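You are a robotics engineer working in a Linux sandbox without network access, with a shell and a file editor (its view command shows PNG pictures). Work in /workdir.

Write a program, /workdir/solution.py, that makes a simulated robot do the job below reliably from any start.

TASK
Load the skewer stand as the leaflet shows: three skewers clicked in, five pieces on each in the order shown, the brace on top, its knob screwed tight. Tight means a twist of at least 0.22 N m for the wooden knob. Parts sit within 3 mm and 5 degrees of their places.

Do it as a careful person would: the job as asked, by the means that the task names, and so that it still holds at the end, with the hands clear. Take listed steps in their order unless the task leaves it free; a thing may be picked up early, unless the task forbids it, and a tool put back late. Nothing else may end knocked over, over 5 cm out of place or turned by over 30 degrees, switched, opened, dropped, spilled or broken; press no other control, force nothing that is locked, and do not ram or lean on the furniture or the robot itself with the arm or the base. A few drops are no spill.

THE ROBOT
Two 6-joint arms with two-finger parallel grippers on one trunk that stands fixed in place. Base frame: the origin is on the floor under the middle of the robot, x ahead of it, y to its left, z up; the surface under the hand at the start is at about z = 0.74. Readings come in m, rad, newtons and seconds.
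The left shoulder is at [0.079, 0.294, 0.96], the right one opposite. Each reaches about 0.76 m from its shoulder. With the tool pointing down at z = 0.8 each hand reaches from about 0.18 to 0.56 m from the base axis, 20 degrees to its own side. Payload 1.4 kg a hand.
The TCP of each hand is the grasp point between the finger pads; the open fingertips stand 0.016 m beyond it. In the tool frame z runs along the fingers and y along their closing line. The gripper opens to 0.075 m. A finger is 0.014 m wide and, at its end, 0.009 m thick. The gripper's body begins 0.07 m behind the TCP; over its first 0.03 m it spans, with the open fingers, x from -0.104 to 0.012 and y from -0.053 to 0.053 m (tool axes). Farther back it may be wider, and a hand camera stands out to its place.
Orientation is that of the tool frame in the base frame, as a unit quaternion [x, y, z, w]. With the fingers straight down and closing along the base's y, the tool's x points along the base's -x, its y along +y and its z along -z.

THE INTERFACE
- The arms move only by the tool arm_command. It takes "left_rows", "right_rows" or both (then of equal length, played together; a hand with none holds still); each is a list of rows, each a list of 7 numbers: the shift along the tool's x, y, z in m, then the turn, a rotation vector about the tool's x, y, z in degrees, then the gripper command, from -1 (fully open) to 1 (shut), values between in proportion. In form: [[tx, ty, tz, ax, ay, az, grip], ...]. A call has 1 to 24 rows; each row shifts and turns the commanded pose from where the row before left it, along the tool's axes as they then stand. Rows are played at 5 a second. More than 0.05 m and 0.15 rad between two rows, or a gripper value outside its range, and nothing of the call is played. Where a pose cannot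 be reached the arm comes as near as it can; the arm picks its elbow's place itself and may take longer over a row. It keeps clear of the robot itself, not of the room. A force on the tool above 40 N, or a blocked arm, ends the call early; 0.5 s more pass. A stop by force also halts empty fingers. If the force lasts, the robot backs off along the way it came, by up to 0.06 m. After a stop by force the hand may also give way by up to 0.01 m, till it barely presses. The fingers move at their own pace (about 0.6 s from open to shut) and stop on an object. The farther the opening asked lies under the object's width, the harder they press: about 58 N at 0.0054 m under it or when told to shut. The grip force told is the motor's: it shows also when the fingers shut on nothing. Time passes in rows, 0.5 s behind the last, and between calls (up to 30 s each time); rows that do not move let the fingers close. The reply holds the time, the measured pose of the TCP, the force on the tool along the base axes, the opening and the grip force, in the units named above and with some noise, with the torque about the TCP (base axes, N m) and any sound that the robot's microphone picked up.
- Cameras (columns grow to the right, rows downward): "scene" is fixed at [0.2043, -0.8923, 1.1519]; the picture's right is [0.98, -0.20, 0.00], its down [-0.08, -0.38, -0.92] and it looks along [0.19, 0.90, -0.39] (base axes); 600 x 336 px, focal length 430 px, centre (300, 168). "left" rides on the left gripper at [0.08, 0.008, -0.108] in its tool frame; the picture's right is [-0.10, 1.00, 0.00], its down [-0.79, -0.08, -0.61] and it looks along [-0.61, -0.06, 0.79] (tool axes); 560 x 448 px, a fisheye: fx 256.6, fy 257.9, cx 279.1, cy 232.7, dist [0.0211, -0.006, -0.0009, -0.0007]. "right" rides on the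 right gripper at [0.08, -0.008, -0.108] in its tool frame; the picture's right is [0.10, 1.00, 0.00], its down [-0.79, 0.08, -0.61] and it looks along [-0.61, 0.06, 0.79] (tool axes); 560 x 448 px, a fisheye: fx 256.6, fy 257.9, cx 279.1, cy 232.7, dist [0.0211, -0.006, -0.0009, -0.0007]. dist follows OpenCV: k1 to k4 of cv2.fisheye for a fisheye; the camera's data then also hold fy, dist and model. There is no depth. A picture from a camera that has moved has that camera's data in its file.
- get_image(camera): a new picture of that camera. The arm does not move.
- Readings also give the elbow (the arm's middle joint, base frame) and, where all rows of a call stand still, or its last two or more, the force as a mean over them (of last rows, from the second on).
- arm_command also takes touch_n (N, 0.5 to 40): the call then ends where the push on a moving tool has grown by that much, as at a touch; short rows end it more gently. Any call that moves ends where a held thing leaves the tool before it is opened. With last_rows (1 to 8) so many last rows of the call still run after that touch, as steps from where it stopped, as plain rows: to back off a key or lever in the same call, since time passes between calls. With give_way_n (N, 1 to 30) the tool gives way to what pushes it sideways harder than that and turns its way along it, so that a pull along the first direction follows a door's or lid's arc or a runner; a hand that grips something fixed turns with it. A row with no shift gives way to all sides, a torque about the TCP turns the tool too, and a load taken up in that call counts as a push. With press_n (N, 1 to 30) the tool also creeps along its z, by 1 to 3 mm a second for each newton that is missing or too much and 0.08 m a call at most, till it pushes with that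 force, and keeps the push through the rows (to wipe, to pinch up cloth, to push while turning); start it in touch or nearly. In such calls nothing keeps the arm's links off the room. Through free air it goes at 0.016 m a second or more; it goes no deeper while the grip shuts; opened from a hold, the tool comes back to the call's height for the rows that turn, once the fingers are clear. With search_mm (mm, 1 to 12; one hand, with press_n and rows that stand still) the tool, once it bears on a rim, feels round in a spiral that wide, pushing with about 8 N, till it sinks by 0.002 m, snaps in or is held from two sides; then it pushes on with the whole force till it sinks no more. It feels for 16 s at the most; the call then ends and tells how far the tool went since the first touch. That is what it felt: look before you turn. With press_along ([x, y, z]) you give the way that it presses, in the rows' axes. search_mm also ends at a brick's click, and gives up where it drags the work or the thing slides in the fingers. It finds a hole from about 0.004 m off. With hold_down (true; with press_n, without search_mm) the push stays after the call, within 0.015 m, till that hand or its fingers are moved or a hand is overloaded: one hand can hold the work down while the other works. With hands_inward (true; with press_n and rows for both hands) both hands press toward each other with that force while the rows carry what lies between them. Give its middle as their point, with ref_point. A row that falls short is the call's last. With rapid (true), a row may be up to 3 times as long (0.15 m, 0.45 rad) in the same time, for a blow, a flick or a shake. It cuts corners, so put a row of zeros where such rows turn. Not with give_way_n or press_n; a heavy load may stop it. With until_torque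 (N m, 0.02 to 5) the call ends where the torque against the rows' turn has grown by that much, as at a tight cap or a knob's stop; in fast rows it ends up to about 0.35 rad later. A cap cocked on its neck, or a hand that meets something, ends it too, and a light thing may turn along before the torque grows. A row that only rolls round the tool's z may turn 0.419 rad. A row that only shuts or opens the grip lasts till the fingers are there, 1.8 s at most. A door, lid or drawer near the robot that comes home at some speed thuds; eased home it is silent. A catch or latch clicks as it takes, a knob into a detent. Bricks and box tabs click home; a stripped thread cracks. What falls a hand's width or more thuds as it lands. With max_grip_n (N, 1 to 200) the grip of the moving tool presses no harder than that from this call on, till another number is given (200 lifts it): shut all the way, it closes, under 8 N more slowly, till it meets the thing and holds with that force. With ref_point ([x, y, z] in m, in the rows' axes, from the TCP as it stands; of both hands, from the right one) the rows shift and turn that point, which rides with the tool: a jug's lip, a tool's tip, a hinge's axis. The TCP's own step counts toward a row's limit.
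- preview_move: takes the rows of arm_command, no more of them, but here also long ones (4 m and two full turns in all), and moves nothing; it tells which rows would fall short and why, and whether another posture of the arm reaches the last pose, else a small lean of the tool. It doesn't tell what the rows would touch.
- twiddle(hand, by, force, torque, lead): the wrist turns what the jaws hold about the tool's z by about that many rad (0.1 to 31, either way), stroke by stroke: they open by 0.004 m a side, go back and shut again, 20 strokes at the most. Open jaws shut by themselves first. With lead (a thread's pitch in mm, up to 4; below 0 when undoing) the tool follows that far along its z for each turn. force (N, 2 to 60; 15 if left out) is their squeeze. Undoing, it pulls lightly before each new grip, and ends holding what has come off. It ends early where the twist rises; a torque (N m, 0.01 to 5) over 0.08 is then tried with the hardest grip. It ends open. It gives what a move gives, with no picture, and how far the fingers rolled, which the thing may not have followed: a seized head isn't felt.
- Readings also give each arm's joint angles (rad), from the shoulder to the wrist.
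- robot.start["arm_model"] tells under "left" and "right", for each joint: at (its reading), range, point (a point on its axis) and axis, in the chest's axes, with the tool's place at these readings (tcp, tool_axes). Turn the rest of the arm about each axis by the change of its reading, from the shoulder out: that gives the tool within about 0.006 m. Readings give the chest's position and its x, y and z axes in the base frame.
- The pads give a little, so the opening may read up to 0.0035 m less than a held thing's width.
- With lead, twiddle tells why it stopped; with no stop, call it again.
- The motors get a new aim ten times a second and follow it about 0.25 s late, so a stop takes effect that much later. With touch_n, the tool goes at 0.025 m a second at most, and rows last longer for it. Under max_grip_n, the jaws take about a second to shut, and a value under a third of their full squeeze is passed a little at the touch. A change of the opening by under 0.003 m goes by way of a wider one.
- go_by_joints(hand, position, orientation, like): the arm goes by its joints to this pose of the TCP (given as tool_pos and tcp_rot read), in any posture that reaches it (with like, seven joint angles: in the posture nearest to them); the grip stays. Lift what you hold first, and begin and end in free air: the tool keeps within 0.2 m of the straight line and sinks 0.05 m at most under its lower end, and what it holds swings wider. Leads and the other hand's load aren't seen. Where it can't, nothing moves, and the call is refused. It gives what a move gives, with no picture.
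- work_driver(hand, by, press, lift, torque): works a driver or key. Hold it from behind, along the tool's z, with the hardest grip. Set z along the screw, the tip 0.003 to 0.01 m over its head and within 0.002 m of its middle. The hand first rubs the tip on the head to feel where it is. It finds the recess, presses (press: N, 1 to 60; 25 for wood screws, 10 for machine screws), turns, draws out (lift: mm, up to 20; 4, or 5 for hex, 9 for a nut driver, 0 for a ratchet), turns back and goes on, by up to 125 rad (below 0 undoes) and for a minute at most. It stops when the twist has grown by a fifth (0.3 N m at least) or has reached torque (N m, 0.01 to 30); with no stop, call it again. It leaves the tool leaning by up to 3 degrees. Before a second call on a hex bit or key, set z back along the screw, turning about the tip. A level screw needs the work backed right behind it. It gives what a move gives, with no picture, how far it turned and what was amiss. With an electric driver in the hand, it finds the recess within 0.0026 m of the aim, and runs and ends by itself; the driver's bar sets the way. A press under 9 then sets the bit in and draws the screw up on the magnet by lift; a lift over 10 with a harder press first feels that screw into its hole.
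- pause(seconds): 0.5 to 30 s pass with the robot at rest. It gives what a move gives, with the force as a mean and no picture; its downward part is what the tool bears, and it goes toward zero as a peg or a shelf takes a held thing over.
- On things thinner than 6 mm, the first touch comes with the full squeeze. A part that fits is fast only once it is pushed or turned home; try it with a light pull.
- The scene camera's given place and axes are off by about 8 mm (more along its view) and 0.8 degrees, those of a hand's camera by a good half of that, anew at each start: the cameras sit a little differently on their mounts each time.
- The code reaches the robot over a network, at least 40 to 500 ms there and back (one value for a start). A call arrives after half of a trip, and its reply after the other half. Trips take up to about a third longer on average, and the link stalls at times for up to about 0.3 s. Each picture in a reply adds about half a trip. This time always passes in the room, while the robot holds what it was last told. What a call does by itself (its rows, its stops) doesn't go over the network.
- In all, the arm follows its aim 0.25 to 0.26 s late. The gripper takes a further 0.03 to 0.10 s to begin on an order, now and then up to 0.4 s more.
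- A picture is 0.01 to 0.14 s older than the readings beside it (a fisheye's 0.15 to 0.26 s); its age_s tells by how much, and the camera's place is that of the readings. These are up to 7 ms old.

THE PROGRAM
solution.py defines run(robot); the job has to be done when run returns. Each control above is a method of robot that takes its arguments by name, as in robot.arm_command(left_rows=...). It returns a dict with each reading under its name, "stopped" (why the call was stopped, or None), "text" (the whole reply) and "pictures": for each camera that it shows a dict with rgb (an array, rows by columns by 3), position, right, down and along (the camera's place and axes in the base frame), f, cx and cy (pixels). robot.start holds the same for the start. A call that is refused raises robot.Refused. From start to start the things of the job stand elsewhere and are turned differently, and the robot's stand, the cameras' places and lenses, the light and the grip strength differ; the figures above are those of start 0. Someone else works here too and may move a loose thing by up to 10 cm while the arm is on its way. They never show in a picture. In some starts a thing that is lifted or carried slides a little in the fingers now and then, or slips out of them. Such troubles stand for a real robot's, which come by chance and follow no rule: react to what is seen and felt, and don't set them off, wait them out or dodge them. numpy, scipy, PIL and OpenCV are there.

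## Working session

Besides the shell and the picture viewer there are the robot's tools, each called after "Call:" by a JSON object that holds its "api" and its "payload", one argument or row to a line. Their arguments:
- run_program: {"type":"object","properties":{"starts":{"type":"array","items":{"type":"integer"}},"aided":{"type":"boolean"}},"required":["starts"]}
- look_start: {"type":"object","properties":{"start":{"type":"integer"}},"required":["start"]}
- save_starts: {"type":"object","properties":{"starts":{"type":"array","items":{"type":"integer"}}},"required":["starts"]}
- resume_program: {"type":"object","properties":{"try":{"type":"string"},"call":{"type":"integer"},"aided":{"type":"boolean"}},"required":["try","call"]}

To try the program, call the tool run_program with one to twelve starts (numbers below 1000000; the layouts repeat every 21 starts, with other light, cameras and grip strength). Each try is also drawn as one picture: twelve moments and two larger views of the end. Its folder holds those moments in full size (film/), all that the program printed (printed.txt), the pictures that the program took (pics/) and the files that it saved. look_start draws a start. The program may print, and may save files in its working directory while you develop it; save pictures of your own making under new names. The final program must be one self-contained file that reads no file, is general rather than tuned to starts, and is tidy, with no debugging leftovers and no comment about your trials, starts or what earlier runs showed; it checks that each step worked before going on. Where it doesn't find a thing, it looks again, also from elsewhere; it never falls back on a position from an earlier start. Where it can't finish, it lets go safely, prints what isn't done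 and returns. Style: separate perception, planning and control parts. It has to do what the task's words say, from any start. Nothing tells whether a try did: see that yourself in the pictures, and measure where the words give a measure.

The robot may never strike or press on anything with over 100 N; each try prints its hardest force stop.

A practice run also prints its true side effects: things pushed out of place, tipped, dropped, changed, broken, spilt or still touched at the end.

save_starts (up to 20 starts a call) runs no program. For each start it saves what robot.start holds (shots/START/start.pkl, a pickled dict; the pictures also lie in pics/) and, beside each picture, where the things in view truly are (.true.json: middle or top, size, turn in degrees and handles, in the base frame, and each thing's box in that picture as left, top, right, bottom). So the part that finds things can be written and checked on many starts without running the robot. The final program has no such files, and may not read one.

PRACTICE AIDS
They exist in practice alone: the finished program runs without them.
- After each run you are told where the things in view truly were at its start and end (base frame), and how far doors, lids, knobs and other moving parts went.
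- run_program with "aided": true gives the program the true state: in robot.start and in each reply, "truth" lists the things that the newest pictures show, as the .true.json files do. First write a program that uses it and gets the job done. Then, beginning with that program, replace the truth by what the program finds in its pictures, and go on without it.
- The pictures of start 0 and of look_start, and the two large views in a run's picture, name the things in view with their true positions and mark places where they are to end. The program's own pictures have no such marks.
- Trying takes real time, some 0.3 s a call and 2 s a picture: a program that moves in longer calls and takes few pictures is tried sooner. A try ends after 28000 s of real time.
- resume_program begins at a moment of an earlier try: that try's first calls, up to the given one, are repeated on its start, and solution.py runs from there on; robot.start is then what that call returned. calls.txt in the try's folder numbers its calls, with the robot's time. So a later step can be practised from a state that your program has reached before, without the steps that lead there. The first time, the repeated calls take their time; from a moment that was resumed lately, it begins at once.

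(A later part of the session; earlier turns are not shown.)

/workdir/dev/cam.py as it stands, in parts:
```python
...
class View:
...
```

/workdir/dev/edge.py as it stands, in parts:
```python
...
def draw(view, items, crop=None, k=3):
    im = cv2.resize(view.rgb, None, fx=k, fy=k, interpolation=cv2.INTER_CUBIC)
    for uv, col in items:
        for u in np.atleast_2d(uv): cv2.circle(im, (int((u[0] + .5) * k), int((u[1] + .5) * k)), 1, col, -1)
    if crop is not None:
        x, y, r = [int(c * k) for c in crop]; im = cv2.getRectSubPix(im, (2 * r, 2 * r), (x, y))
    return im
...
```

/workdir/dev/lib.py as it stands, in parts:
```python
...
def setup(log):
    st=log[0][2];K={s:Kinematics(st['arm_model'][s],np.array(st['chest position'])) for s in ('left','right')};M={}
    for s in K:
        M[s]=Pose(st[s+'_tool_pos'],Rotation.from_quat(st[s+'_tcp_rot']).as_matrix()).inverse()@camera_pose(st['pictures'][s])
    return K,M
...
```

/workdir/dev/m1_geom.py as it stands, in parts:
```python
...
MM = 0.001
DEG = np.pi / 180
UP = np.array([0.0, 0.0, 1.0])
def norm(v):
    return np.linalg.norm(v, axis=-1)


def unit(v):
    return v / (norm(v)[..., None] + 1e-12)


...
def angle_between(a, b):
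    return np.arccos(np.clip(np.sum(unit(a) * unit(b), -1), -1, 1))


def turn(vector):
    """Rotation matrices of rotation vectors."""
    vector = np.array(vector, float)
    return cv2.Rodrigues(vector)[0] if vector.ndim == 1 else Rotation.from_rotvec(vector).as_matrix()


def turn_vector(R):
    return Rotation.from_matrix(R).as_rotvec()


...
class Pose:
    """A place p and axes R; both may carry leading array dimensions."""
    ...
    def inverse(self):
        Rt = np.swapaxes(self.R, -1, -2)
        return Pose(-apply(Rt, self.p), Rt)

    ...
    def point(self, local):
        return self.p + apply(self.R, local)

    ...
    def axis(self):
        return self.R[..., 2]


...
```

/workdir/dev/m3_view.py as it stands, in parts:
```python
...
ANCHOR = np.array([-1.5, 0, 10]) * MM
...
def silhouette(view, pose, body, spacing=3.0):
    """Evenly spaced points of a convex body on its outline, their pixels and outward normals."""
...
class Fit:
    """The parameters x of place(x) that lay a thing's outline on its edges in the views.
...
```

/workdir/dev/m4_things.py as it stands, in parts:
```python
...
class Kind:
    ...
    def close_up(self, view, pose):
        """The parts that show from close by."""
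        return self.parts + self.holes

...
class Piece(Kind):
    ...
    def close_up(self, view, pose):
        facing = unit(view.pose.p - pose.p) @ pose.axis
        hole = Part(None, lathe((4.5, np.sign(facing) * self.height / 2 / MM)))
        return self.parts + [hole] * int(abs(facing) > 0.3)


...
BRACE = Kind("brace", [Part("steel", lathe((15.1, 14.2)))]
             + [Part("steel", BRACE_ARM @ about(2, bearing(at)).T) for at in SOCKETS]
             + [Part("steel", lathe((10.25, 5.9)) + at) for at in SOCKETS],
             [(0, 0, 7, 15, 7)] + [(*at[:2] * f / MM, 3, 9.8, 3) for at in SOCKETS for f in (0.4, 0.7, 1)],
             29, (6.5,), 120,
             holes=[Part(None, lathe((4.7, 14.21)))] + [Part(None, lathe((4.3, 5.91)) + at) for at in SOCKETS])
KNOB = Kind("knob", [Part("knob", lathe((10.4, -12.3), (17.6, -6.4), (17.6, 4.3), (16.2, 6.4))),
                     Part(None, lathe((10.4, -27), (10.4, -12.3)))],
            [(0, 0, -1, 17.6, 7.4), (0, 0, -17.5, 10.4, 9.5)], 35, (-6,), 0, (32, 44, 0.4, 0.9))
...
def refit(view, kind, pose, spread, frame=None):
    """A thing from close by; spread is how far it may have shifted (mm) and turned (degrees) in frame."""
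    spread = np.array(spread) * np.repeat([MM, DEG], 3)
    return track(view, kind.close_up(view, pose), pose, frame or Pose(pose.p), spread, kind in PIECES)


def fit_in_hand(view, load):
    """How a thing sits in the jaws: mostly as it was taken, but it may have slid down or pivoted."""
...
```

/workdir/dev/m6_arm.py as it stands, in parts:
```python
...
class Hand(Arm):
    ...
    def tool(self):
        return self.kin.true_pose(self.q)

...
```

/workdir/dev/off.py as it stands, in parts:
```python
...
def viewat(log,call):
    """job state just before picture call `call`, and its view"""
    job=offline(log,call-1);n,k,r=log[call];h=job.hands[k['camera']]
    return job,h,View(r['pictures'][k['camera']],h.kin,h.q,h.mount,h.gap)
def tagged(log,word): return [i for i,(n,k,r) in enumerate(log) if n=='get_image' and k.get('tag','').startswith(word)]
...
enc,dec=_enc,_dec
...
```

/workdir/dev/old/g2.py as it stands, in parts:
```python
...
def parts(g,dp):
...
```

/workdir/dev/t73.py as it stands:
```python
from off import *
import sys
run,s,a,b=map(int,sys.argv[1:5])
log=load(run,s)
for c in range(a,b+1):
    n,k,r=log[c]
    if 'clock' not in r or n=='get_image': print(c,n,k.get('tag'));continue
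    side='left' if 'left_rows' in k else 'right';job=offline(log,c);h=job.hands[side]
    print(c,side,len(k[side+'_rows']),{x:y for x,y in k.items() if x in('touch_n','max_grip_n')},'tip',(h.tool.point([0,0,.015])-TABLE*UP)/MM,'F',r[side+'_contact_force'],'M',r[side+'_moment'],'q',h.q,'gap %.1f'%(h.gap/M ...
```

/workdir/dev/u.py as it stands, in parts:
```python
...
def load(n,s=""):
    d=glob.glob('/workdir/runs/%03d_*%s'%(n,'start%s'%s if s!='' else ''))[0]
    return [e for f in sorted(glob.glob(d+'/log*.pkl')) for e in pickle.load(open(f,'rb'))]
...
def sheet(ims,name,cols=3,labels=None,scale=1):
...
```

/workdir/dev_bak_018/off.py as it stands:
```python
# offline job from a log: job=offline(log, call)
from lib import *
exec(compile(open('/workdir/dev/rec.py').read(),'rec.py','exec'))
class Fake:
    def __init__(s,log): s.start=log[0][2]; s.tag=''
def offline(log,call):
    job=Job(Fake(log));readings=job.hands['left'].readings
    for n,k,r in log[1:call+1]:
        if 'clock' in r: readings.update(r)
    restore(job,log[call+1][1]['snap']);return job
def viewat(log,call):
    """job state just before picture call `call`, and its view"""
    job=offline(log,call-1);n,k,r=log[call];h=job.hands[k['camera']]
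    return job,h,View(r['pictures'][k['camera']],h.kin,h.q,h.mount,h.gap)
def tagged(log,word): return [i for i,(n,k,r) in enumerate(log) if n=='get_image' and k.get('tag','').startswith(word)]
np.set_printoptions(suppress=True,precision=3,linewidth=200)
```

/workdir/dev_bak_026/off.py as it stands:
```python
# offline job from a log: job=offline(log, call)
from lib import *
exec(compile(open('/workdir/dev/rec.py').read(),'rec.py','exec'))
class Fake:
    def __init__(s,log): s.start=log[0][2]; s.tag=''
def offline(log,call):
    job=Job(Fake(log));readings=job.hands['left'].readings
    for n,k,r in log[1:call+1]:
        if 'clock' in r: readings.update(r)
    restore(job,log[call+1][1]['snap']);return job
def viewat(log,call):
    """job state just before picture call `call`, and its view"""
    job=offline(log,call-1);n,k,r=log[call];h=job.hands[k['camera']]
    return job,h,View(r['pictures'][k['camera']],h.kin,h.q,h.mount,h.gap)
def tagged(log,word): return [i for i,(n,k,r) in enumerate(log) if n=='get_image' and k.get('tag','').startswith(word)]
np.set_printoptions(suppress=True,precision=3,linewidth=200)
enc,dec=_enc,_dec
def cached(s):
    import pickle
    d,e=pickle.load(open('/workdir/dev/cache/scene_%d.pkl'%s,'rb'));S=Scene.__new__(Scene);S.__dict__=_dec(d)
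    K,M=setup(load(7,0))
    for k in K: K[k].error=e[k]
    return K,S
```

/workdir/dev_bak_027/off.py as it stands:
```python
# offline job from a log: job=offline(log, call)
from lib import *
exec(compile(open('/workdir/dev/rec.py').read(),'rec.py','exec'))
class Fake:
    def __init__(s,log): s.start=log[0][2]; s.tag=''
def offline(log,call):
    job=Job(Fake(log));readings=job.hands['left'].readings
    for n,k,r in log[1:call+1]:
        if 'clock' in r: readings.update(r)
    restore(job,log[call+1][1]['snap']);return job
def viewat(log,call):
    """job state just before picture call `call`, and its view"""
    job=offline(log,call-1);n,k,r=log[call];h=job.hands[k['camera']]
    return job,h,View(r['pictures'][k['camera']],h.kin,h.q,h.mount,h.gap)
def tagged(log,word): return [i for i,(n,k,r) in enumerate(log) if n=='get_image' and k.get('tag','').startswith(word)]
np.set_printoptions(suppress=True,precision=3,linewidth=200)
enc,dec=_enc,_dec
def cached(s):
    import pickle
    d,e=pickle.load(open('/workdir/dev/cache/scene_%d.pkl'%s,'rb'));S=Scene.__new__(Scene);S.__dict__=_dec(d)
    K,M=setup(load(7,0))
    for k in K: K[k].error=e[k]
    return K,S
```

View /workdir/runs/037_start229/film.png

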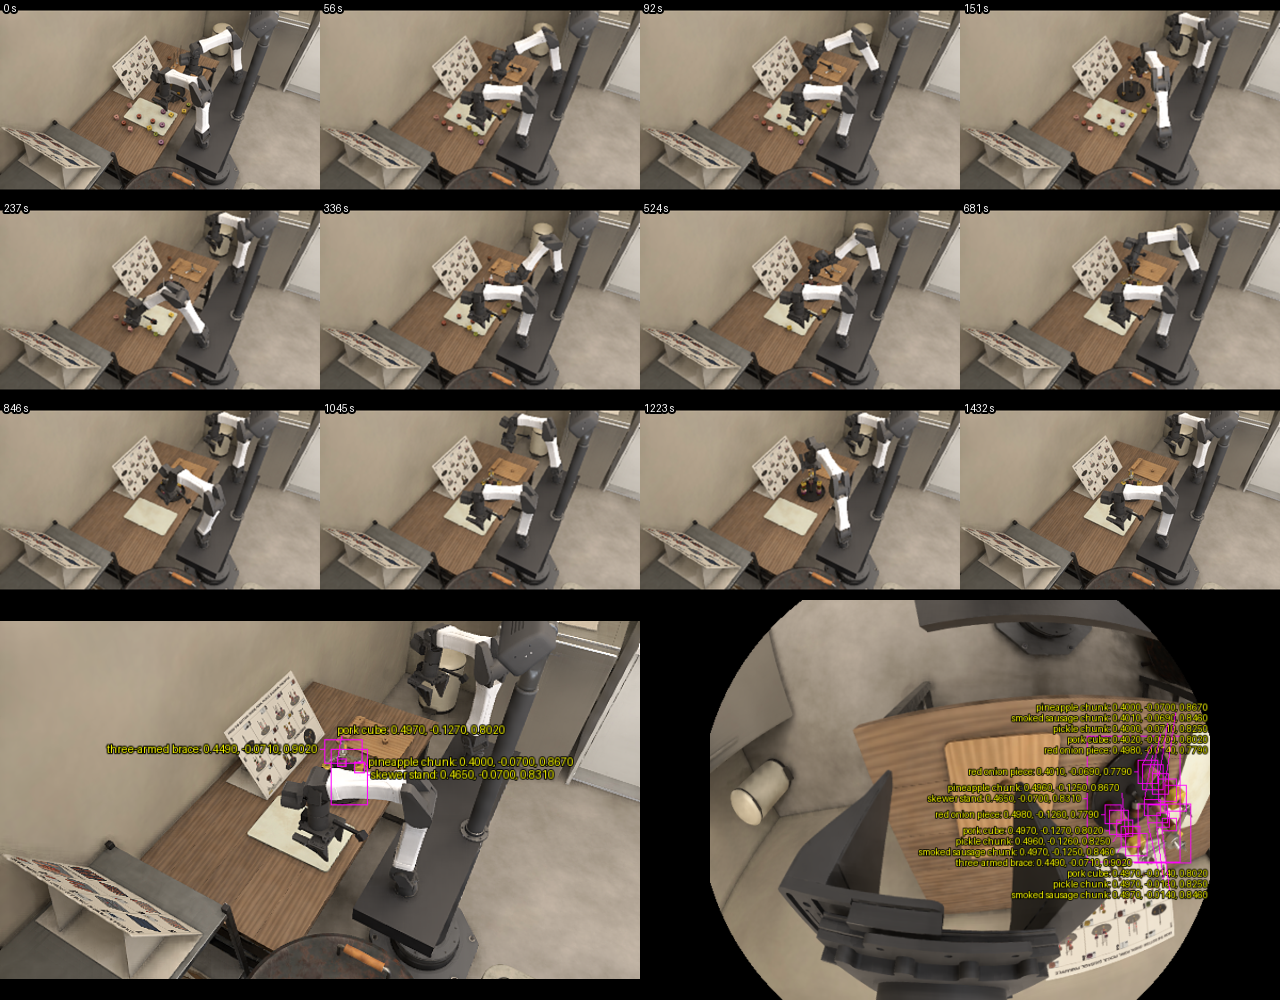

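```bash
cd /workdir; sed -n 394,421p runs/037_start229/printed.txt | cut -c1-150; cd dev; python t73.py 37 229 462 470;  python - <<'E'
from off import *
L=load(37,229)
P=[i for i,(n,k,r) in enumerate(L) if n=='get_image' and 455<i<497]
print([(i,L[i][1]['tag']) for i in P])
ims=[L[i][2]['pictures'][L[i][1]['camera']]['rgb'][:350] for i in P]
sheet(ims[:15],'a',3,P)
E
```

```text
[442 657s] knob right [ 658.24 -397.66  766.06] to [473.22 -74.27 944.  ] cost 0.62 tilt 38 hold 38
    ways ['1: 0.86', '71: 0.59', '5: 0.34', '25: 0.32']
    examine [ 0.65 -0.56  1.64] tilt 1 agree 0.86
    at [-2.02  1.9   1.36] [-0.85 -1.71 -0.11] agree 0.76 short [ 2.82  2.54 -1.6 ]
    gap 33.4 held [-0.63 -1.39 -2.34]
    in hand [ 2.93 -0.23 -7.28] [-0.74 22.49 -1.6 ] agree 0.62
    stand [-2.7   4.89  2.41] [0.33 0.25 0.3 ] agree 0.53
    miss [2.01 9.21] height 24.2 lean 3.1
      aim [1.17 0.47] twist 0.0 height 11.2
      aim [-1.41 -0.69] twist 0.0 height 12.8
      aim [0.74 0.27] twist 0.0 height 11.8
    in hand [ 3.46 -0.15 -8.96] [-0.86 22.98 -3.96] agree 0.67
    stand [-2.58  4.46  1.54] [0.28 0.31 0.33] agree 0.54
    miss [1.31 1.71] height 13.8 lean 1.2
      aim [1.31 1.71] twist 0.0 height 13.8
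      aim [-1.07  0.21] twist 0.0 height 14.6
      aim [2.9  1.26] twist 0.0 height 11.2
      aim [0.81 0.82] twist 0.0 height 11.6
      aim [-1.35 -0.56] twist 0.0 height 12.1
      aim [-0.18 -0.04] twist 0.0 height 11.8
    dipped -3.6 off [0.13 0.44] F [-1.2 -0.9  3.2]
    thread: below mouth -3.6 then -4.7 [-1.3 -2.2  2.6]
    pulled 1.9 [-1.2 -0.8 -1.7]
    > 468 heard: thud
    stand [ 3.54 -0.85  3.84] [-0.07 -0.55  0.32] agree 0.59
    shows 0.0005143295
Setback with the knob: it didn't stay in its place
    follow stand [-0.4   0.35  0.  ] [0.44, 0.33, 0.32, 0.34, 0.44, 0.44, 0.43, 0.33, 0.32, 0.32, 0.32]
462 right 2 {} tip [475.532 -59.908 212.792] F [-0.4, -0.7, -0.3] M [-0.02, -0.02, 0.0] q [ 0.428  0.517  1.279  0.937  1.105 -0.775] gap 33.4 
463 right 2 {} tip [474.431 -60.402 212.458] F [0.0, 0.0, -0.9] M [-0.01, 0.02, -0.01] q [ 0.428  0.517  1.279  0.942  1.105 -0.775] gap 33.4 
464 right 4 {} tip [473.84  -60.279 204.245] F [-1.2, -0.9, 3.2] M [-0.04, 0.01, -0.01] q [ 0.428  0.532  1.285  0.937  1.103 -0.775] gap 33.4 
465 right 19 {} tip [490.313 -79.018 205.781] F [-1.3, -2.2, 2.6] M [-0.02, -0.04, 0.04] q [0.616 0.59  1.192 1.059 2.115 1.18 ] gap 33.4 
466 right 3 {} tip [490.862 -80.639 207.654] F [-1.2, -0.8, -1.7] M [0.0, -0.02, -0.03] q [0.614 0.606 1.157 1.093 2.119 1.18 ] gap 33.4 
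467 right 2 {} tip [491.901 -81.679 206.491] F [1.7, 0.3, 3.4] M [-0.02, 0.07, -0.04] q [0.611 0.606 1.162 1.086 2.119 1.178] gap 33.4 
468 right 1 {} tip [491.466 -80.831 206.491] F [1.4, 0.7, 1.4] M [0.0, 0.02, -0.01] q [0.613 0.606 1.162 1.086 2.119 1.178] gap 48.7 
469 right 5 {} tip [472.615 -67.56  237.85 ] F [-0.2, -0.4, 0.3] M [-0.01, -0.01, 0.02] q [0.66  0.597 1.047 1.241 2.124 1.232] gap 48.7 
470 get_image done knob
[(458, 'over knob'), (470, 'done knob'), (473, 'search'), (475, 'search'), (477, 'search'), (479, 'search'), (481, 'search'), (483, 'search'), (486, 'search'), (488, 'search'), (490, 'search'), (492, 'search'), (494, 'search'), (496, 'search')]
```

View /workdir/v/a.png

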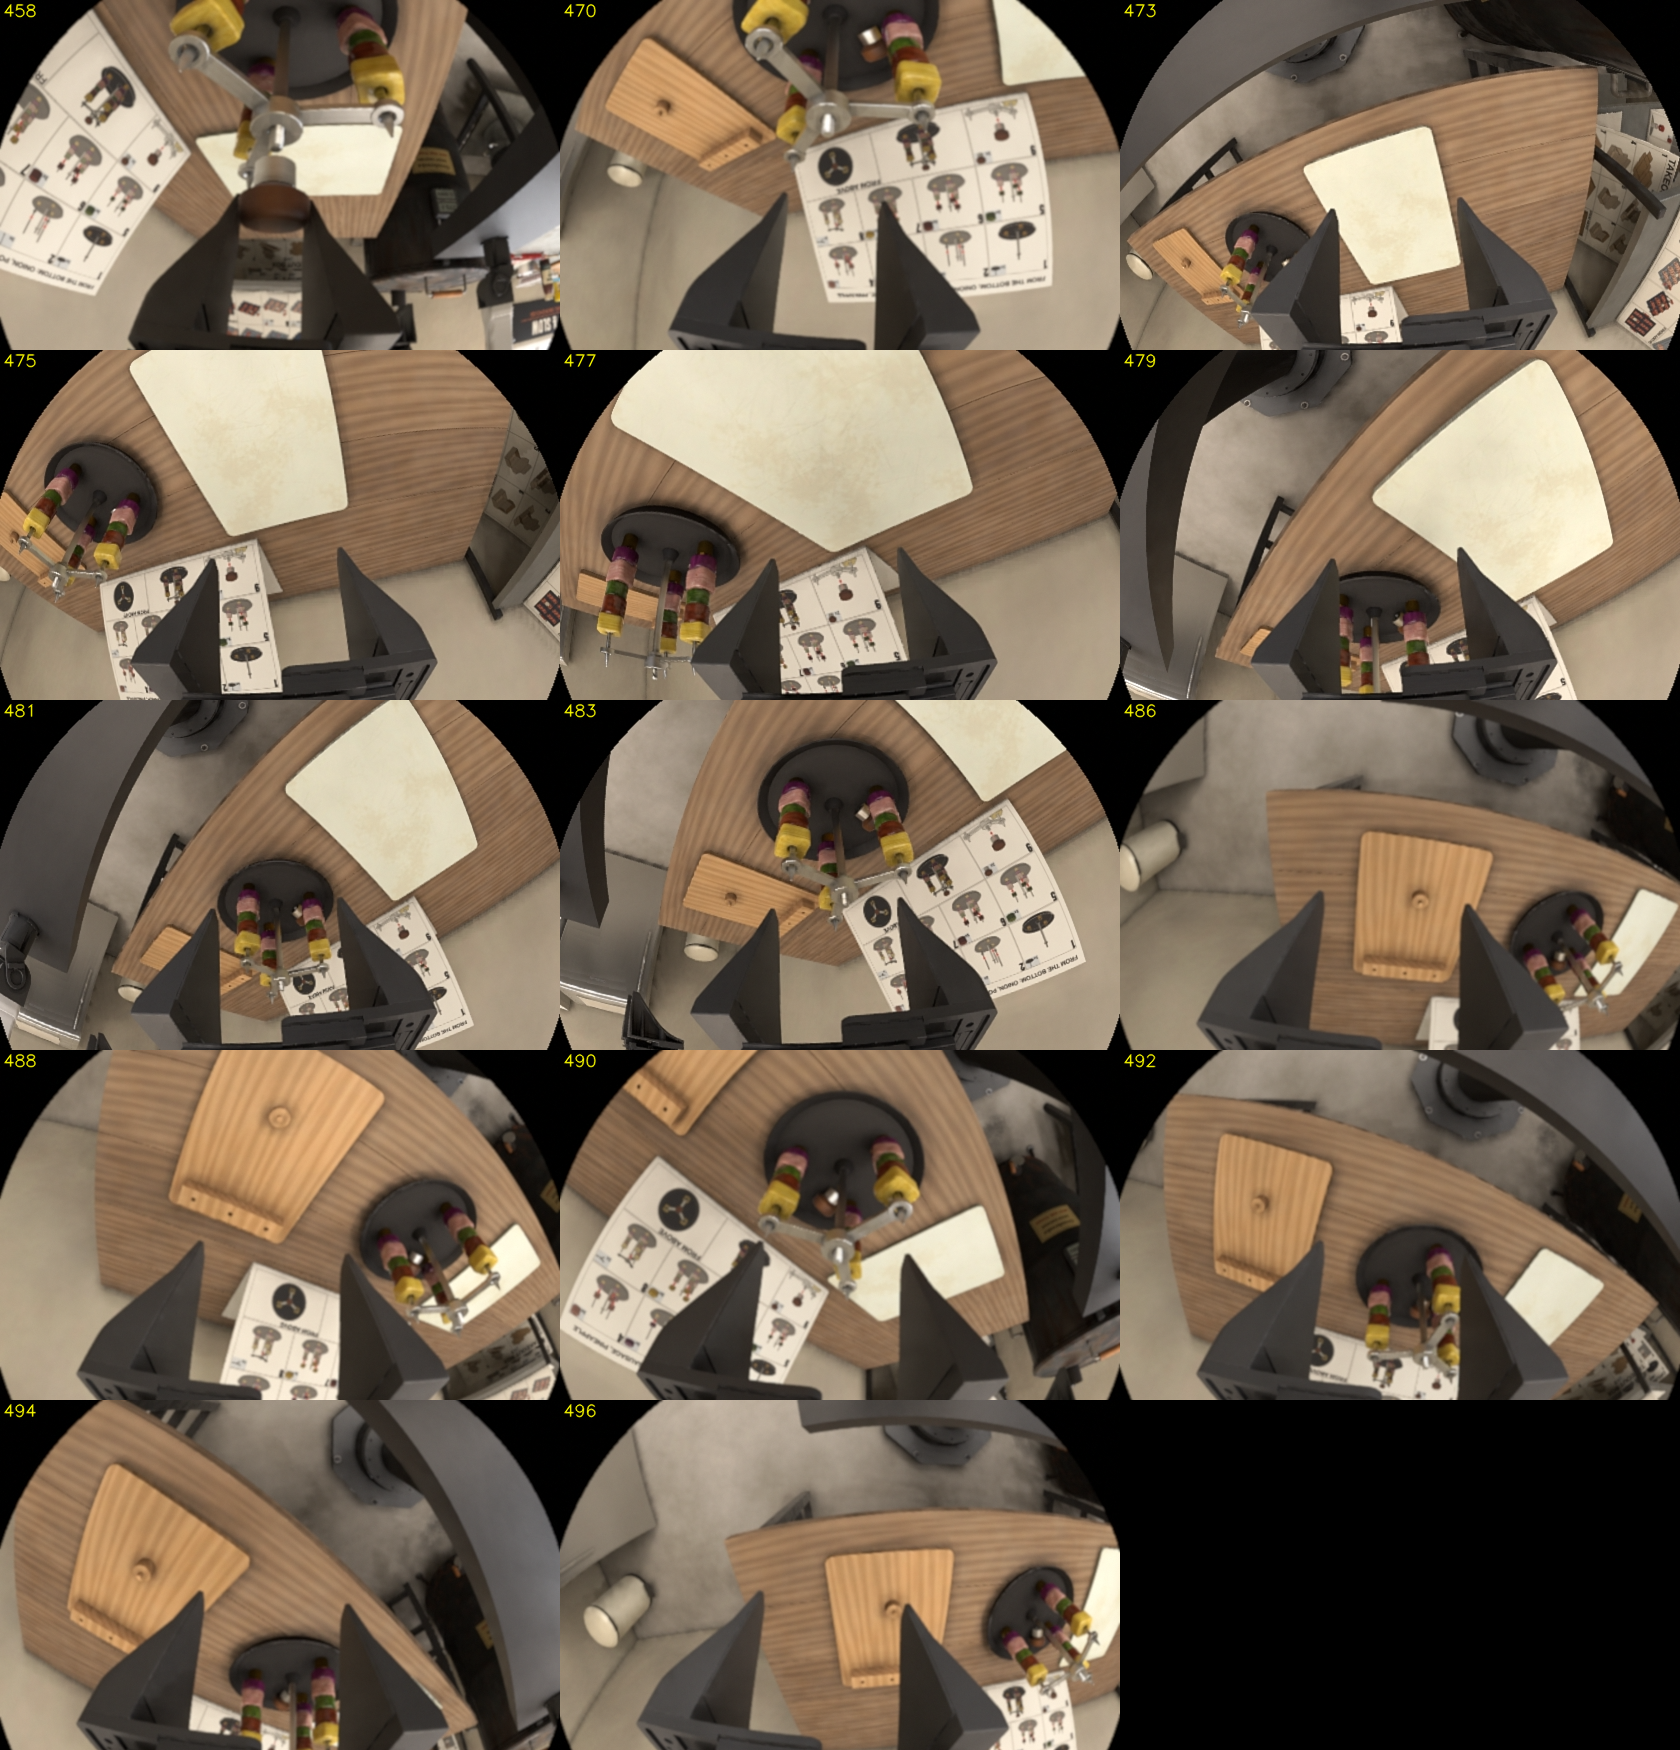

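```bash
cd /workdir/dev; cat t30.py; cat > t80.py <<'E'
# knob in hand: taken pose (cyan) and fit (red/green)
from off import *
import sys
ims=[];lab=[]
for run,s in eval(sys.argv[1]):
    L=load(run,s)
    for c in tagged(L,'over knob')[:2]:
        job,h,v=viewat(L,c);f=fit_in_hand(v,h.load)
        tk=v.tool@h.load.taken
        g=refit(v,KNOB,tk,(1.8,1.5,3,3,4,6))
        rel=v.tool.inverse()@f.pose
        print(s,c,'hold %.0f'%(angle_between(h.load.taken.axis,-UP)/DEG),'agree %.2f plain %.2f'%(f.agreement,g.agreement),(rel.p-h.load.taken.p)/MM,'pivot %.1f'%(angle_between(rel.axis,h.load.taken.axis)/DEG),'plain',((v.tool.inverse()@g.pose).p-h.load.taken.p)/MM)
        items=[(silhouette(v,tk,p.body)[1],(0,255,255)) for p in KNOB.parts]+[(silhouette(v,f.pose,p.body)[1],(255,0,0)) for p in KNOB.parts]
        v.image=255*(v.image/255)**0.7
        ims.append(draw(v,items,(280,195,55),4));lab.append('%d %d'%(s,c))
sheet(ims,'a',4,lab)
E
python t80.py "[(37,229),(37,228),(37,227),(37,222)]"
```

```text
from off import *
import sys
log=load(int(sys.argv[1]),sys.argv[2]);ims=[]
for c in map(int,sys.argv[3:]):
    job,h,v=viewat(log,c);S=job.scene;it=[];vv=v
    if h.load:
        kind=h.load.kind;f=fit_in_hand(v,Load(kind,getattr(h.load,'taken',h.load.pose),getattr(h.load,'bumped',False)))
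        vv=v.without([f.pose.points(p.body) for p in kind.parts]);it=overlay(v,f.pose,kind.close_up(v,f.pose))
        print(c,'hand',f.x[:3]/MM,f.x[3:]/DEG,'%.2f'%f.agreement)
    g=fit_pose([vv],S.stand_parts(),S.stand,(4*MM,3*MM,0.5*DEG,1*DEG),(8,4,2,2))
    print(c,'stand',g.x[:3]/MM,g.x[3:]/DEG,'doubt',g.doubt[:3]/MM,'%.2f'%g.agreement)
    ims.append(draw(v,it+overlay(vv,g.pose,S.stand_parts()),None,2)[:,140:980])
sheet(ims,'a',2)
229 454 hold 36 agree 0.62 plain 0.44 [ 2.926 -0.226 -7.278] pivot 3.7 plain [ 0.017  0.133 -0.601]
229 458 hold 36 agree 0.67 plain 0.38 [ 3.464 -0.15  -8.964] pivot 3.5 plain [-0.112  0.272 -0.269]
228 497 hold 38 agree 0.71 plain 0.50 [-0.571  0.639  2.276] pivot 23.5 plain [ 0.168 -0.043 -0.75 ]
228 513 hold 25 agree 0.91 plain 0.89 [-0.186  0.482 -0.197] pivot 1.7 plain [-0.171  0.488 -0.223]
227 505 hold 37 agree 0.69 plain 0.69 [1.554 0.449 2.336] pivot 0.4 plain [1.531 0.46  2.393]
227 508 hold 37 agree 0.73 plain 0.73 [1.84  0.37  1.654] pivot 0.6 plain [1.853 0.356 1.662]
222 498 hold 27 agree 0.77 plain 0.77 [-3.02  -0.074  0.513] pivot 0.6 plain [-2.923 -0.09   0.341]
222 500 hold 27 agree 0.83 plain 0.82 [-3.119  0.032  0.686] pivot 1.0 plain [-3.054  0.051  0.57 ]
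```

View /workdir/v/a.png

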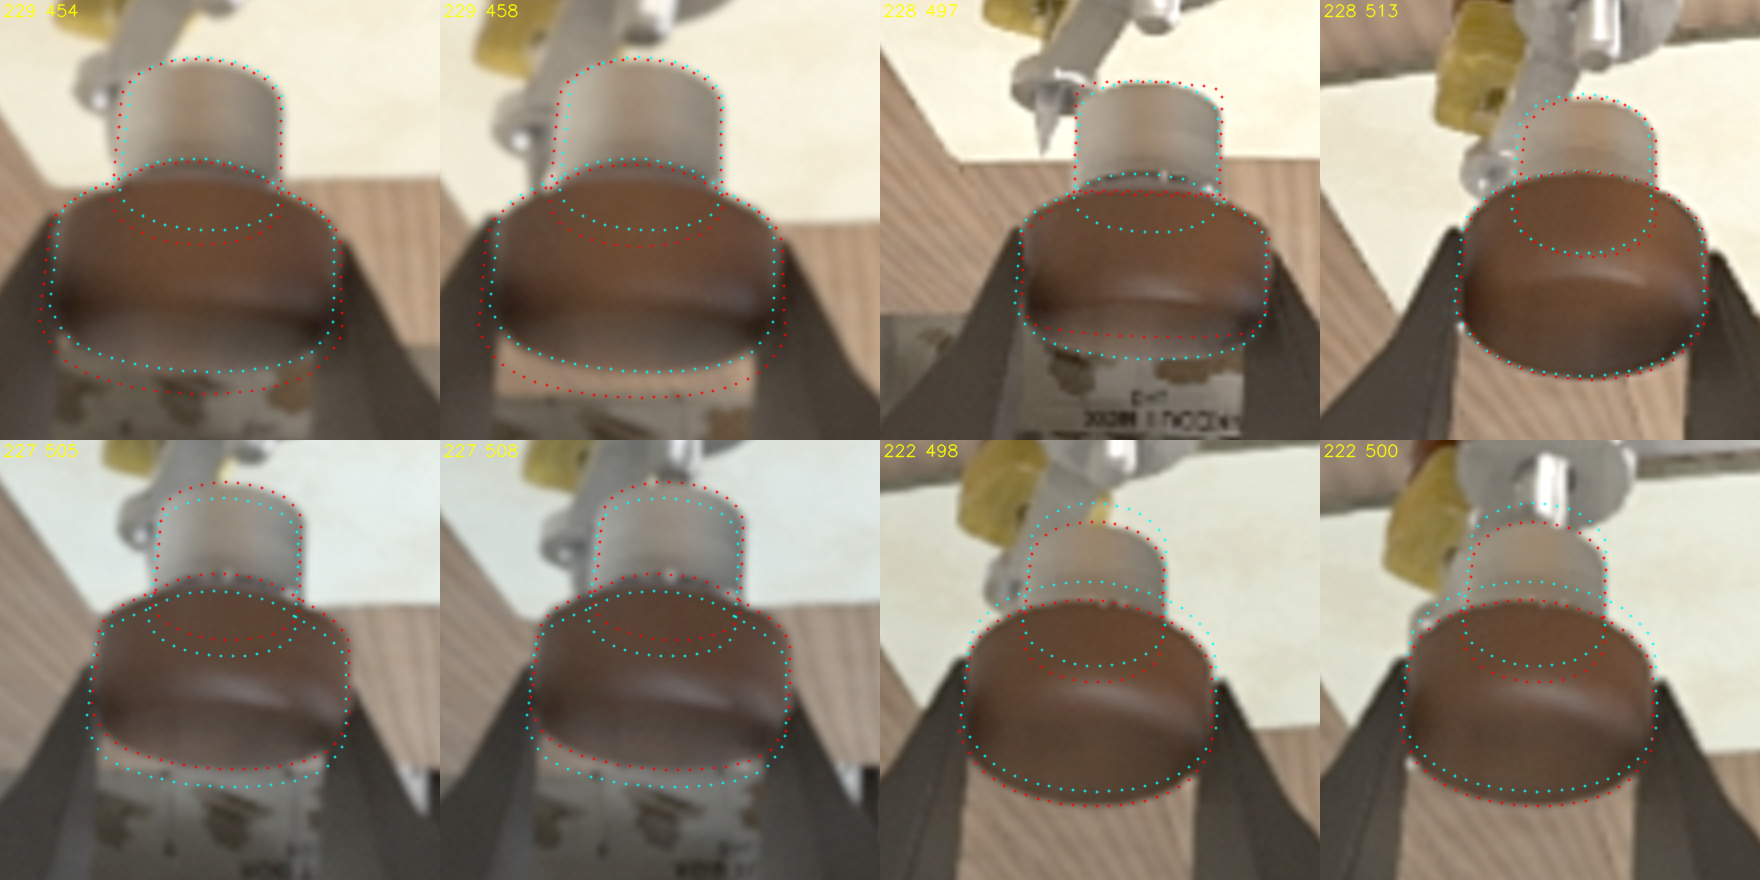

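```bash
cd /workdir/dev; cat > t81.py <<'E'
# in-hand: plain vs slid, capped and uncapped
from off import *
import sys,pickle
def track(view, parts, pose, frame, spread, glossy):
    def place(x): return frame @ Pose(x[:3], turn(x[3:])) @ frame.inverse() @ pose
    sight = np.r_[unit(pose.p - view.pose.p) @ frame.R, 0, 0, 0]
    across = np.eye(6) - np.outer(sight, sight)
    rough = Fit([view], parts[:1] + [part for part in parts[1:] if part.material], lambda x: place(across @ x),
                np.r_[[5 * MM] * 3, [0.1 * DEG] * 2 if glossy else spread[3:5], spread[5]], (10, 4))
    fit = Fit([view], [part._replace(material=None) for part in parts], place, spread, (3, 2, 2), across @ rough.x)
    fit.edges=fit.agreement; fit.rough=rough.agreement
    fit.agreement = min(fit.agreement, 2 * rough.agreement)
    ALL.append(fit); return fit
import off,lib; lib.track=track
for run,s in eval(sys.argv[1]):
    L=load(run,s)
    for c in tagged(L,'over')+tagged(L,'set down'):
        job,h,v=viewat(L,c);ALL=[];f=fit_in_hand(v,h.load)
        if len(ALL)>5 and h.load.kind is not BRACE or len(ALL)>6:
            def d(f):
                rel=v.tool.inverse()@f.pose
                return 'e%.2f r%.2f d%.1f p%.0f'%(f.edges,f.rough,norm(rel.p-h.load.taken.p)/MM,angle_between(rel.axis,h.load.taken.axis)/DEG)
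            print(s,c,h.load.kind.name,'hold %.0f'%(angle_between(h.load.taken.axis,-UP)/DEG),'| plain',d(max(ALL[:-6],key=lambda f:f.agreement)),'| slid',d(max(ALL[-6:],key=lambda f:f.agreement)),'TAKEN' if f in ALL[-6:] else '',flush=True)
E
python t81.py "[(37,229),(37,228),(37,227),(37,222),(37,226),(37,223)]"
```

```text
229 173 pork hold 32 | plain e0.59 r0.40 d4.6 p2 | slid e0.65 r0.33 d5.3 p1 
229 215 pork hold 63 | plain e0.60 r0.40 d1.6 p5 | slid e0.94 r0.56 d4.1 p5 TAKEN
229 454 knob hold 36 | plain e0.64 r0.23 d0.4 p2 | slid e0.72 r0.31 d7.8 p4 TAKEN
229 458 knob hold 36 | plain e0.75 r0.20 d0.4 p2 | slid e0.67 r0.37 d9.6 p3 TAKEN
228 41 skewer hold 19 | plain e0.93 r0.25 d0.6 p0 | slid e0.90 r0.27 d8.6 p3 
228 179 pork hold 32 | plain e0.59 r0.70 d1.5 p2 | slid e0.54 r0.34 d1.2 p22 
228 497 knob hold 38 | plain e0.66 r0.27 d4.0 p7 | slid e0.71 r0.54 d2.4 p23 TAKEN
228 513 knob hold 25 | plain e0.56 r0.46 d3.7 p3 | slid e0.91 r0.60 d0.6 p2 TAKEN
228 499 knob hold 38 | plain e0.60 r0.30 d2.2 p4 | slid e0.65 r0.42 d4.8 p29 
227 45 skewer hold 19 | plain e0.86 r0.24 d2.8 p0 | slid e0.84 r0.28 d2.1 p2 
227 47 skewer hold 19 | plain e0.82 r0.28 d3.0 p0 | slid e0.80 r0.28 d2.1 p3 
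227 111 onion hold 25 | plain e0.72 r0.09 d8.3 p1 | slid e0.73 r0.47 d8.0 p1 TAKEN
227 113 onion hold 25 | plain e0.79 r0.13 d7.8 p1 | slid e0.79 r0.46 d8.0 p1 TAKEN
227 218 pork hold 15 | plain e0.71 r0.23 d6.6 p1 | slid e0.64 r0.35 d7.3 p3 TAKEN
227 221 pork hold 15 | plain e0.71 r0.25 d6.5 p2 | slid e0.71 r0.39 d7.0 p2 TAKEN
227 366 sausage hold 42 | plain e0.49 r0.18 d6.4 p9 | slid e0.86 r0.78 d5.7 p8 TAKEN
227 368 sausage hold 42 | plain e0.52 r0.22 d7.3 p9 | slid e0.89 r0.66 d5.8 p7 TAKEN
222 121 onion hold 11 | plain e0.52 r0.08 d2.7 p4 | slid e0.59 r0.26 d12.2 p7 TAKEN
222 123 onion hold 11 | plain e0.69 r0.29 d4.3 p6 | slid e0.74 r0.35 d4.5 p13 TAKEN
222 125 onion hold 11 | plain e0.74 r0.21 d8.6 p3 | slid e0.62 r0.33 d6.8 p28 TAKEN
222 366 sausage hold 28 | plain e0.71 r0.29 d1.4 p2 | slid e0.70 r0.42 d6.5 p14 TAKEN
222 370 sausage hold 28 | plain e0.74 r0.15 d1.6 p3 | slid e0.76 r0.32 d10.6 p18 TAKEN
222 128 onion hold 11 | plain e0.69 r0.30 d5.8 p7 | slid e0.77 r0.55 d8.6 p9 TAKEN
222 374 sausage hold 28 | plain e0.79 r0.22 d6.7 p2 | slid e0.74 r0.70 d2.5 p7 TAKEN
226 54 skewer hold 11 | plain e0.80 r0.23 d0.8 p0 | slid e0.78 r0.28 d3.2 p1 TAKEN
226 58 skewer hold 11 | plain e0.74 r0.27 d0.8 p0 | slid e0.73 r0.28 d3.4 p1 
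226 135 onion hold 22 | plain e0.70 r0.10 d6.1 p2 | slid e0.84 r0.34 d5.5 p8 TAKEN
226 137 onion hold 22 | plain e0.59 r0.10 d1.8 p4 | slid e0.66 r0.41 d12.3 p5 TAKEN
226 139 onion hold 22 | plain e0.67 r0.07 d6.0 p1 | slid e0.64 r0.39 d12.3 p5 TAKEN
223 76 skewer hold 10 | plain e0.75 r0.27 d5.7 p0 | slid e0.76 r0.33 d9.9 p1 TAKEN
223 82 skewer hold 9 | plain e0.78 r0.30 d0.1 p0 | slid e0.78 r0.28 d3.4 p0 
223 92 skewer hold 9 | plain e0.78 r0.29 d0.4 p0 | slid e0.79 r0.34 d1.8 p1 TAKEN
223 119 onion hold 11 | plain e0.84 r0.25 d5.7 p3 | slid e0.83 r0.43 d5.8 p3 TAKEN
223 121 onion hold 11 | plain e0.84 r0.23 d5.9 p3 | slid e0.85 r0.41 d6.0 p3 TAKEN
223 184 pork hold 24 | plain e0.82 r0.23 d8.0 p2 | slid e0.80 r0.68 d8.4 p3 TAKEN
223 186 pork hold 24 | plain e0.79 r0.27 d8.1 p3 | slid e0.78 r0.63 d8.6 p4 TAKEN
```

```bash
cd /workdir/dev; cat > t82.py <<'E'
# cache in-hand views
from off import *
import sys,pickle
out=[]
for run,s in [(37,229),(37,228),(37,227),(37,222),(37,226),(37,223)]:
    L=load(run,s);last=None
    for c in sorted(tagged(L,'over')+tagged(L,'set down')):
        job,h,v=viewat(L,c);n,k,r=L[c];p=r['pictures'][k['camera']]
        out.append(dict(s=s,c=c,pic={a:p[a] for a in ('rgb','f','fy','cx','cy','dist')},side=h.side,q=h.q,err=h.kin.error,mount=enc(h.mount),gap=h.gap,load=enc(h.load)))
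pickle.dump(out,open('cache/inhand2.pkl','wb'));print(len(out))
E
python t82.py; cat > ih.py <<'E'
from off import *
import pickle
def cases():
    K,M=setup(load(7,0))
    for e in pickle.load(open('/workdir/dev/cache/inhand2.pkl','rb')):
        kin=K[e['side']];kin.error=e['err']
        yield e['s'],e['c'],View(e['pic'],kin,e['q'],dec(e['mount']),e['gap']),dec(e['load'])
def moved(v,load,pose):
    tool,tk=v.tool,v.tool@load.taken
    across=unit(np.cross(tool.R[:,1],tk.axis));grip=Pose(tool.point(ANCHOR),np.transpose([across,np.cross(tk.axis,across),tk.axis]))
    m=grip.inverse()@pose@tk.inverse()@grip
    return m.p/MM,turn_vector(m.R)/DEG
E
cat > t83.py <<'E'
from ih import *
for s,c,v,load in cases():
    f=fit_in_hand(v,load);d,t=moved(v,load,f.pose)
    if norm(d)>3.5 or abs(t[1])>7: print(s,c,load.kind.name,'B'*load.bumped,'hold %.0f'%(np.arcsin(load.taken.axis[0])/DEG),d.round(1),t.round(0),'%.2f'%f.agreement)
E
python t83.py
```

```text
242
229 62 skewer  hold -25 [-0.9  0.4  3.8] [ 0.  0. -0.] 0.81
229 65 skewer  hold -25 [-1.   0.3  3.8] [ 0.  0. -0.] 0.81
229 132 onion  hold -33 [-3.9  0.2  2. ] [ 1.  1. -2.] 0.88
229 135 onion  hold -33 [-3.9  0.2  2. ] [ 1.  1. -2.] 0.91
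229 171 pork  hold -32 [-3.5  0.4 -1. ] [ 1. -2.  1.] 0.64
229 173 pork  hold -32 [-4.7 -0.5 -0.7] [ 0. -2.  1.] 0.59
229 215 pork  hold -63 [3.6 0.  1.8] [ 2. -4.  4.] 0.94
229 342 sausage  hold -54 [-3.6 -0.4  1.9] [ 2. -2. -1.] 0.76
229 361 pineapple  hold -17 [-2.1  0.2  4. ] [ 1. -0.  0.] 0.78
229 364 pineapple  hold -17 [-1.6 -0.1  3.8] [-0. -1. -3.] 0.84
229 382 pineapple  hold -15 [-4.9  0.2  2. ] [ 0. -1. -2.] 0.63
229 385 pineapple  hold -15 [-4.9  0.2  2.1] [ 0. -1. -2.] 0.66
229 454 knob  hold -36 [-6.7 -0.2  4.2] [-1. -4. -1.] 0.62
229 458 knob  hold -36 [-8.1 -0.2  5.3] [-2. -3. -4.] 0.67
228 154 onion  hold -43 [ 2.  -0.2  3.4] [-1.  3. -4.] 0.84
228 156 onion  hold -43 [1.7 0.  3.4] [-1.  3. -3.] 0.78
228 360 sausage  hold -23 [-5.9  0.1  4.3] [ 2. -0.  0.] 0.69
228 363 sausage  hold -23 [-5.4  0.1  3.9] [ 2. -0.  2.] 0.83
228 405 pineapple  hold -7 [-5.3  0.   4.6] [-1. -0. -2.] 0.69
228 407 pineapple  hold -7 [-5.5  0.1  4.9] [-0.  0. -1.] 0.85
228 428 pineapple  hold -32 [-4.9  0.3  2.1] [-0. -2.  0.] 0.86
228 430 pineapple  hold -32 [-4.8  0.3  1.9] [ 1. -1.  1.] 0.79
228 497 knob  hold -38 [ 2.8  0.8 -1.6] [-3. 23.  3.] 0.71
227 111 onion  hold -25 [-7.7  0.3  2.4] [ 1. -1. -2.] 0.73
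227 113 onion  hold -25 [-7.6  0.4  2.3] [ 1. -0.  1.] 0.79
227 218 pork  hold -15 [-5.7  0.6  4.4] [ 3.  2. -2.] 0.64
227 221 pork  hold -15 [-5.5  0.3  4.2] [ 1.  2. -3.] 0.71
227 243 pork  hold -35 [ 0.6  0.1 -0.9] [-0.  7.  3.] 0.68
227 366 sausage  hold -42 [1.4 1.5 5.5] [-1.  8.  8.] 0.86
227 368 sausage  hold -42 [2.2 0.6 5.6] [0. 7. 1.] 0.89
222 121 onion  hold 11 [ -1.1  -1.3 -12.1] [-1. -7. -3.] 0.52
222 123 onion  hold 11 [-1.4 -0.5  2.9] [ 0. 13. -2.] 0.70
222 125 onion  hold 11 [ 1.6 -1.6  5.3] [ 4. 27. -7.] 0.62
222 128 onion  hold 11 [ 3.6  1.2 -8.3] [-6.  7. 10.] 0.77
222 211 pork  hold -18 [ 3.9  0.4 -0.1] [ 2. -2.  4.] 0.75
222 366 sausage  hold 28 [1.  0.1 6.6] [-3. 13.  3.] 0.70
222 370 sausage  hold 28 [ 0.5  0.3 10.5] [-3. 17.  5.] 0.64
222 392 sausage  hold -17 [-3.3 -0.3  2. ] [ 0.  1. -1.] 0.68
222 394 sausage  hold -17 [-3.8 -0.2  2.5] [-0.  1. -0.] 0.75
226 78 skewer  hold -9 [ -0.2  -0.1 -12.5] [ 1.  1. -0.] 0.80
226 86 skewer  hold -9 [ -0.3  -0.2 -11.8] [ 1.  1. -0.] 0.74
226 135 onion  hold 22 [-2.9  0.1  4.8] [-0.  8. -5.] 0.67
226 137 onion  hold 22 [ -3.    0.3 -12.1] [-1. -5.  2.] 0.66
226 139 onion  hold 22 [ -3.2   0.3 -12. ] [-0. -5.  1.] 0.64
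226 163 onion  hold -31 [-3.5 -0.6 -0.8] [0. 1. 1.] 0.81
226 407 pineapple  hold -44 [ 2.3 -0.5  3.3] [-0.  0. -3.] 0.94
226 411 pineapple  hold -44 [ 2.2 -0.6  3.6] [-0.  1. -4.] 0.92
223 53 skewer  hold -11 [-0.2  0.4 -5.6] [0. 0. 0.] 0.75
223 56 skewer  hold -11 [-0.3  0.3 -5.5] [0. 0. 0.] 0.80
223 76 skewer  hold -10 [ 0.5  1.1 -9.6] [ 0. -1. -5.] 0.65
223 119 onion  hold -11 [-3.3  0.7  5. ] [-1. -3.  3.] 0.83
223 121 onion  hold -11 [-3.4  0.8  5.1] [-0. -3.  3.] 0.82
223 184 pork  hold 24 [-0.8 -0.1  8.3] [-0.  3. -4.] 0.80
223 186 pork  hold 24 [-0.9 -0.1  8.4] [-1.  4. -6.] 0.78
```

```bash
cd /workdir; show(){ awk -v a="$2" '/^\[/{split($1,x,"["); on=(x[2]+0<=a && a<x[2]+22)} on' runs/037_start$1/printed.txt | grep -vE "aim|stand|ways" | cut -c1-130 | head -${3:-12}; }; show 227 111; show 227 218; show 228 405; show 223 184; show 222 121 24; show 226 135 20
```

```text
[102 137s] onion right [410.   131.79 760.62] to [ 488.7  -129.12  855.5 ] cost 1.51 tilt 25 hold 25
    examine [0.95 9.7  0.91] tilt 2 agree 0.89
    at [-1.03 -3.61  3.98] [ 0.74 -0.15  0.5 ] agree 0.78 short [ 0.82 -0.09  2.12]
    gap 34.1 held [ 0.79 -0.04  2.14]
    in hand [ 5.89  0.4  -5.37] [ 0.95 10.8  -2.27] agree 0.73
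    miss [8.81 2.44] height 21.1 lean 2.1
    in hand [ 5.97  0.49 -5.28] [ 0.69 11.83  1.08] agree 0.79
    miss [-1.41  4.  ] height 13.9 lean 0.5
    dipped 3.4 off [-0.07 -1.07] F [-1.8 -0.6 -0.3]
    lowered 81.3 of 86.0 off [1.51 0.2 ] F [0.7 0.6 0.6] gap 34.1
    shows 0.9438085
[204 297s] pork right [294.85  27.3  753.92] to [ 488.7  -129.12  851.  ] cost 1.25 tilt 18 hold 18
    examine [3.75 7.42 1.79] tilt 2 agree 0.62
    at [-0.57 -0.63  2.39] [ 2.25 -2.64 -3.31] agree 0.48 short [-1.49  1.21  1.12]
    gap 30.0 held [0.2  0.41 1.09]
    in hand [ 4.44  0.8  -5.78] [  2.45 -10.41  -2.58] agree 0.64
    miss [7.92 1.8 ] height 28.8 lean 2.9
    in hand [ 4.3   0.38 -5.54] [  0.92 -10.46  -3.6 ] agree 0.71
    miss [-0.67  1.62] height 10.3 lean 1.4
    dipped 2.7 off [-0.7  -1.16] F [-1.6 -1.2 -1.2]
    lowered 76.1 of 80.0 off [-0.78  0.91] F [-0.2 -1.  -0.8] gap 30.0
    shows 1.0
[391 604s] pineapple right [307.22  97.45 750.76] to [405.89 -73.4  871.5 ] cost 0.40 tilt 10 hold 10
    examine [2.33 7.02 1.07] tilt 2 agree 0.84
    at [-1.75 -3.06  5.66] [ 1.37 -2.11 -1.19] agree 0.69 short [-2.32  0.38 -1.74]
    gap 29.7 held [-1.9   0.33 -1.93]
    in hand [ 4.65 -0.07 -5.24] [-1.17 -0.2  -1.91] agree 0.69
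    miss [3.62 7.62] height 32.4 lean 2.7
    in hand [ 4.88  0.07 -5.52] [-0.27  0.03 -1.12] agree 0.85
    miss [1.84 1.55] height 4.3 lean 1.2
    dipped 6.0 off [-1.16 -1.19] F [-0.4  0.7 -0.3]
    lowered 57.1 of 56.0 off [-1.39 -1.25] F [0.6 0.1 0.9] gap 29.7
    shows 1.0
[166 274s] pork right [521.06 -65.64 754.05] to [392.94 -62.01 851.  ] cost 1.01 tilt 18 hold 18
    gone pork [521.06 -65.64 754.05]
Setback with the pork: it isn't where it was
[169 285s] pork right [212.65 -20.92 753.61] to [ 393.17 -172.86  836.  ] cost 1.05 tilt 20 hold -20
    examine [3.41 5.06 0.23] tilt 2 agree 0.84
    at [-0.58  1.46  4.25] [-1.16 -3.48 -1.61] agree 0.70 short [1.97 0.72 0.95]
    gap 29.6 held [-1.06  0.16  2.35]
    in hand [ 4.55 -0.01 -7.11] [-0.46 -9.36 -4.25] agree 0.80
    miss [ 2.63 -0.5 ] height 28.6 lean 2.5
    in hand [ 4.82 -0.19 -7.13] [-1.35 -8.42 -5.67] agree 0.78
    miss [-0.53  1.13] height 6.9 lean 1.3
    dipped 5.3 off [-0.68 -0.73] F [-0.6 -0.8 -0.2]
[109 160s] onion right [245.58  81.51 749.45] to [ 449.59 -174.21  840.5 ] cost 1.55 tilt 10 hold -10
    examine [ 3.28  5.48 -2.2 ] tilt 11 agree 0.75
    at [ 3.    0.73 -5.29] [-2.33 -0.82 -0.64] agree 0.63 short [-0.04  0.39  6.43]
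    gap 34.2 held [-0.59  0.18  5.96]
    in hand [-2.07 -1.41 11.95] [-0.56 -6.68 -2.9 ] agree 0.52
    miss [5.07 1.94] height 8.2 lean 7.2
    in hand [ 3.64 -0.45 -2.64] [-0.17  1.35 -2.45] agree 0.70
    miss [ 0.48 -3.51] height 21.9 lean 19.8
    in hand [ 2.94 -0.82 -6.02] [ 2.69  1.26 -7.57] agree 0.62
    miss [-0.27 -0.09] height 14.1 lean 14.8
Setback with the onion: out of reach
    in hand [-4.18  0.33  7.49] [-4.58 -4.9  10.48] agree 0.77
    set down [ 2.85 -0.44  0.28]
[121 177s] onion right [468.71  37.53 757.12] to [ 439.44 -173.38  840.5 ] cost 1.50 tilt 13 hold -20
    examine [-0.78  6.64 -0.61] tilt 35 agree 0.68
    at [ 0.19 -0.96  0.63] [1.88 1.6  3.59] agree 0.64 short [-0.82 -0.7  -2.  ]
    gap 34.1 held [-0.86 -0.62 -2.05]
    in hand [ 4.56 -0.05 -3.14] [-0.61 -4.   -4.59] agree 0.67
    miss [ 2.14 -3.04] height 26.0 lean 7.8
    in hand [-1.84  0.35 12.16] [-0.61 -4.85  1.54] agree 0.66
    miss [-2.06  7.23] height -7.5 lean 12.5
    in hand [-1.7   0.29 12.15] [-0.12 -5.1   0.57] agree 0.64
    miss [ 2.35 -0.61] height 3.3 lean 0.4
    dipped 4.5 off [-0.77  0.89] F [-1.   0.8 -0.5]
    > 142 stopped in row 5 (right hand): the force on the tool changed by as much as was asked; the commanded pose now l
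    lowered 42.6 of 86.0 off [0.19 3.83] F [ 0.1 -0.9  1. ] gap 34.1
    lowered 57.7 of 86.0 off [1.2  5.53] F [-3.4 -3.9 10.2] gap 34.1
    lowered 61.2 of 86.0 off [1.83 5.76] F [-2.8 -1.8  9.6] gap 34.0
    lowered 62.4 of 86.0 off [2.48 6.97] F [-1.9 -1.2 10.1] gap 34.0
    > 146 heard: thud
    shows 0.98140764
```

```bash
cd /workdir/dev; cat > t84.py <<'E'
from ih import *
import sys
want=eval(sys.argv[1]);ims=[];lab=[]
for s,c,v,load in cases():
    if (s,c) in want:
        f=fit_in_hand(v,load);tk=v.tool@load.taken;k=load.kind
        items=[(silhouette(v,tk,p.body)[1],(0,255,255)) for p in k.close_up(v,tk)]+[(silhouette(v,f.pose,p.body)[1],(255,0,0)) for p in k.close_up(v,f.pose)]
        v.image=255*(v.image/255)**0.7
        ims.append(draw(v,items,(280,200,50),4));lab.append('%d %d %.2f gap %.1f'%(s,c,f.agreement,v.gap/MM))
sheet(ims,'a',4,lab)
E
python t84.py "[(227,113),(227,221),(228,407),(223,186),(222,121),(222,125),(226,135),(226,137),(222,366),(222,370),(228,363),(223,121)]"
```

```text
(no output)
```

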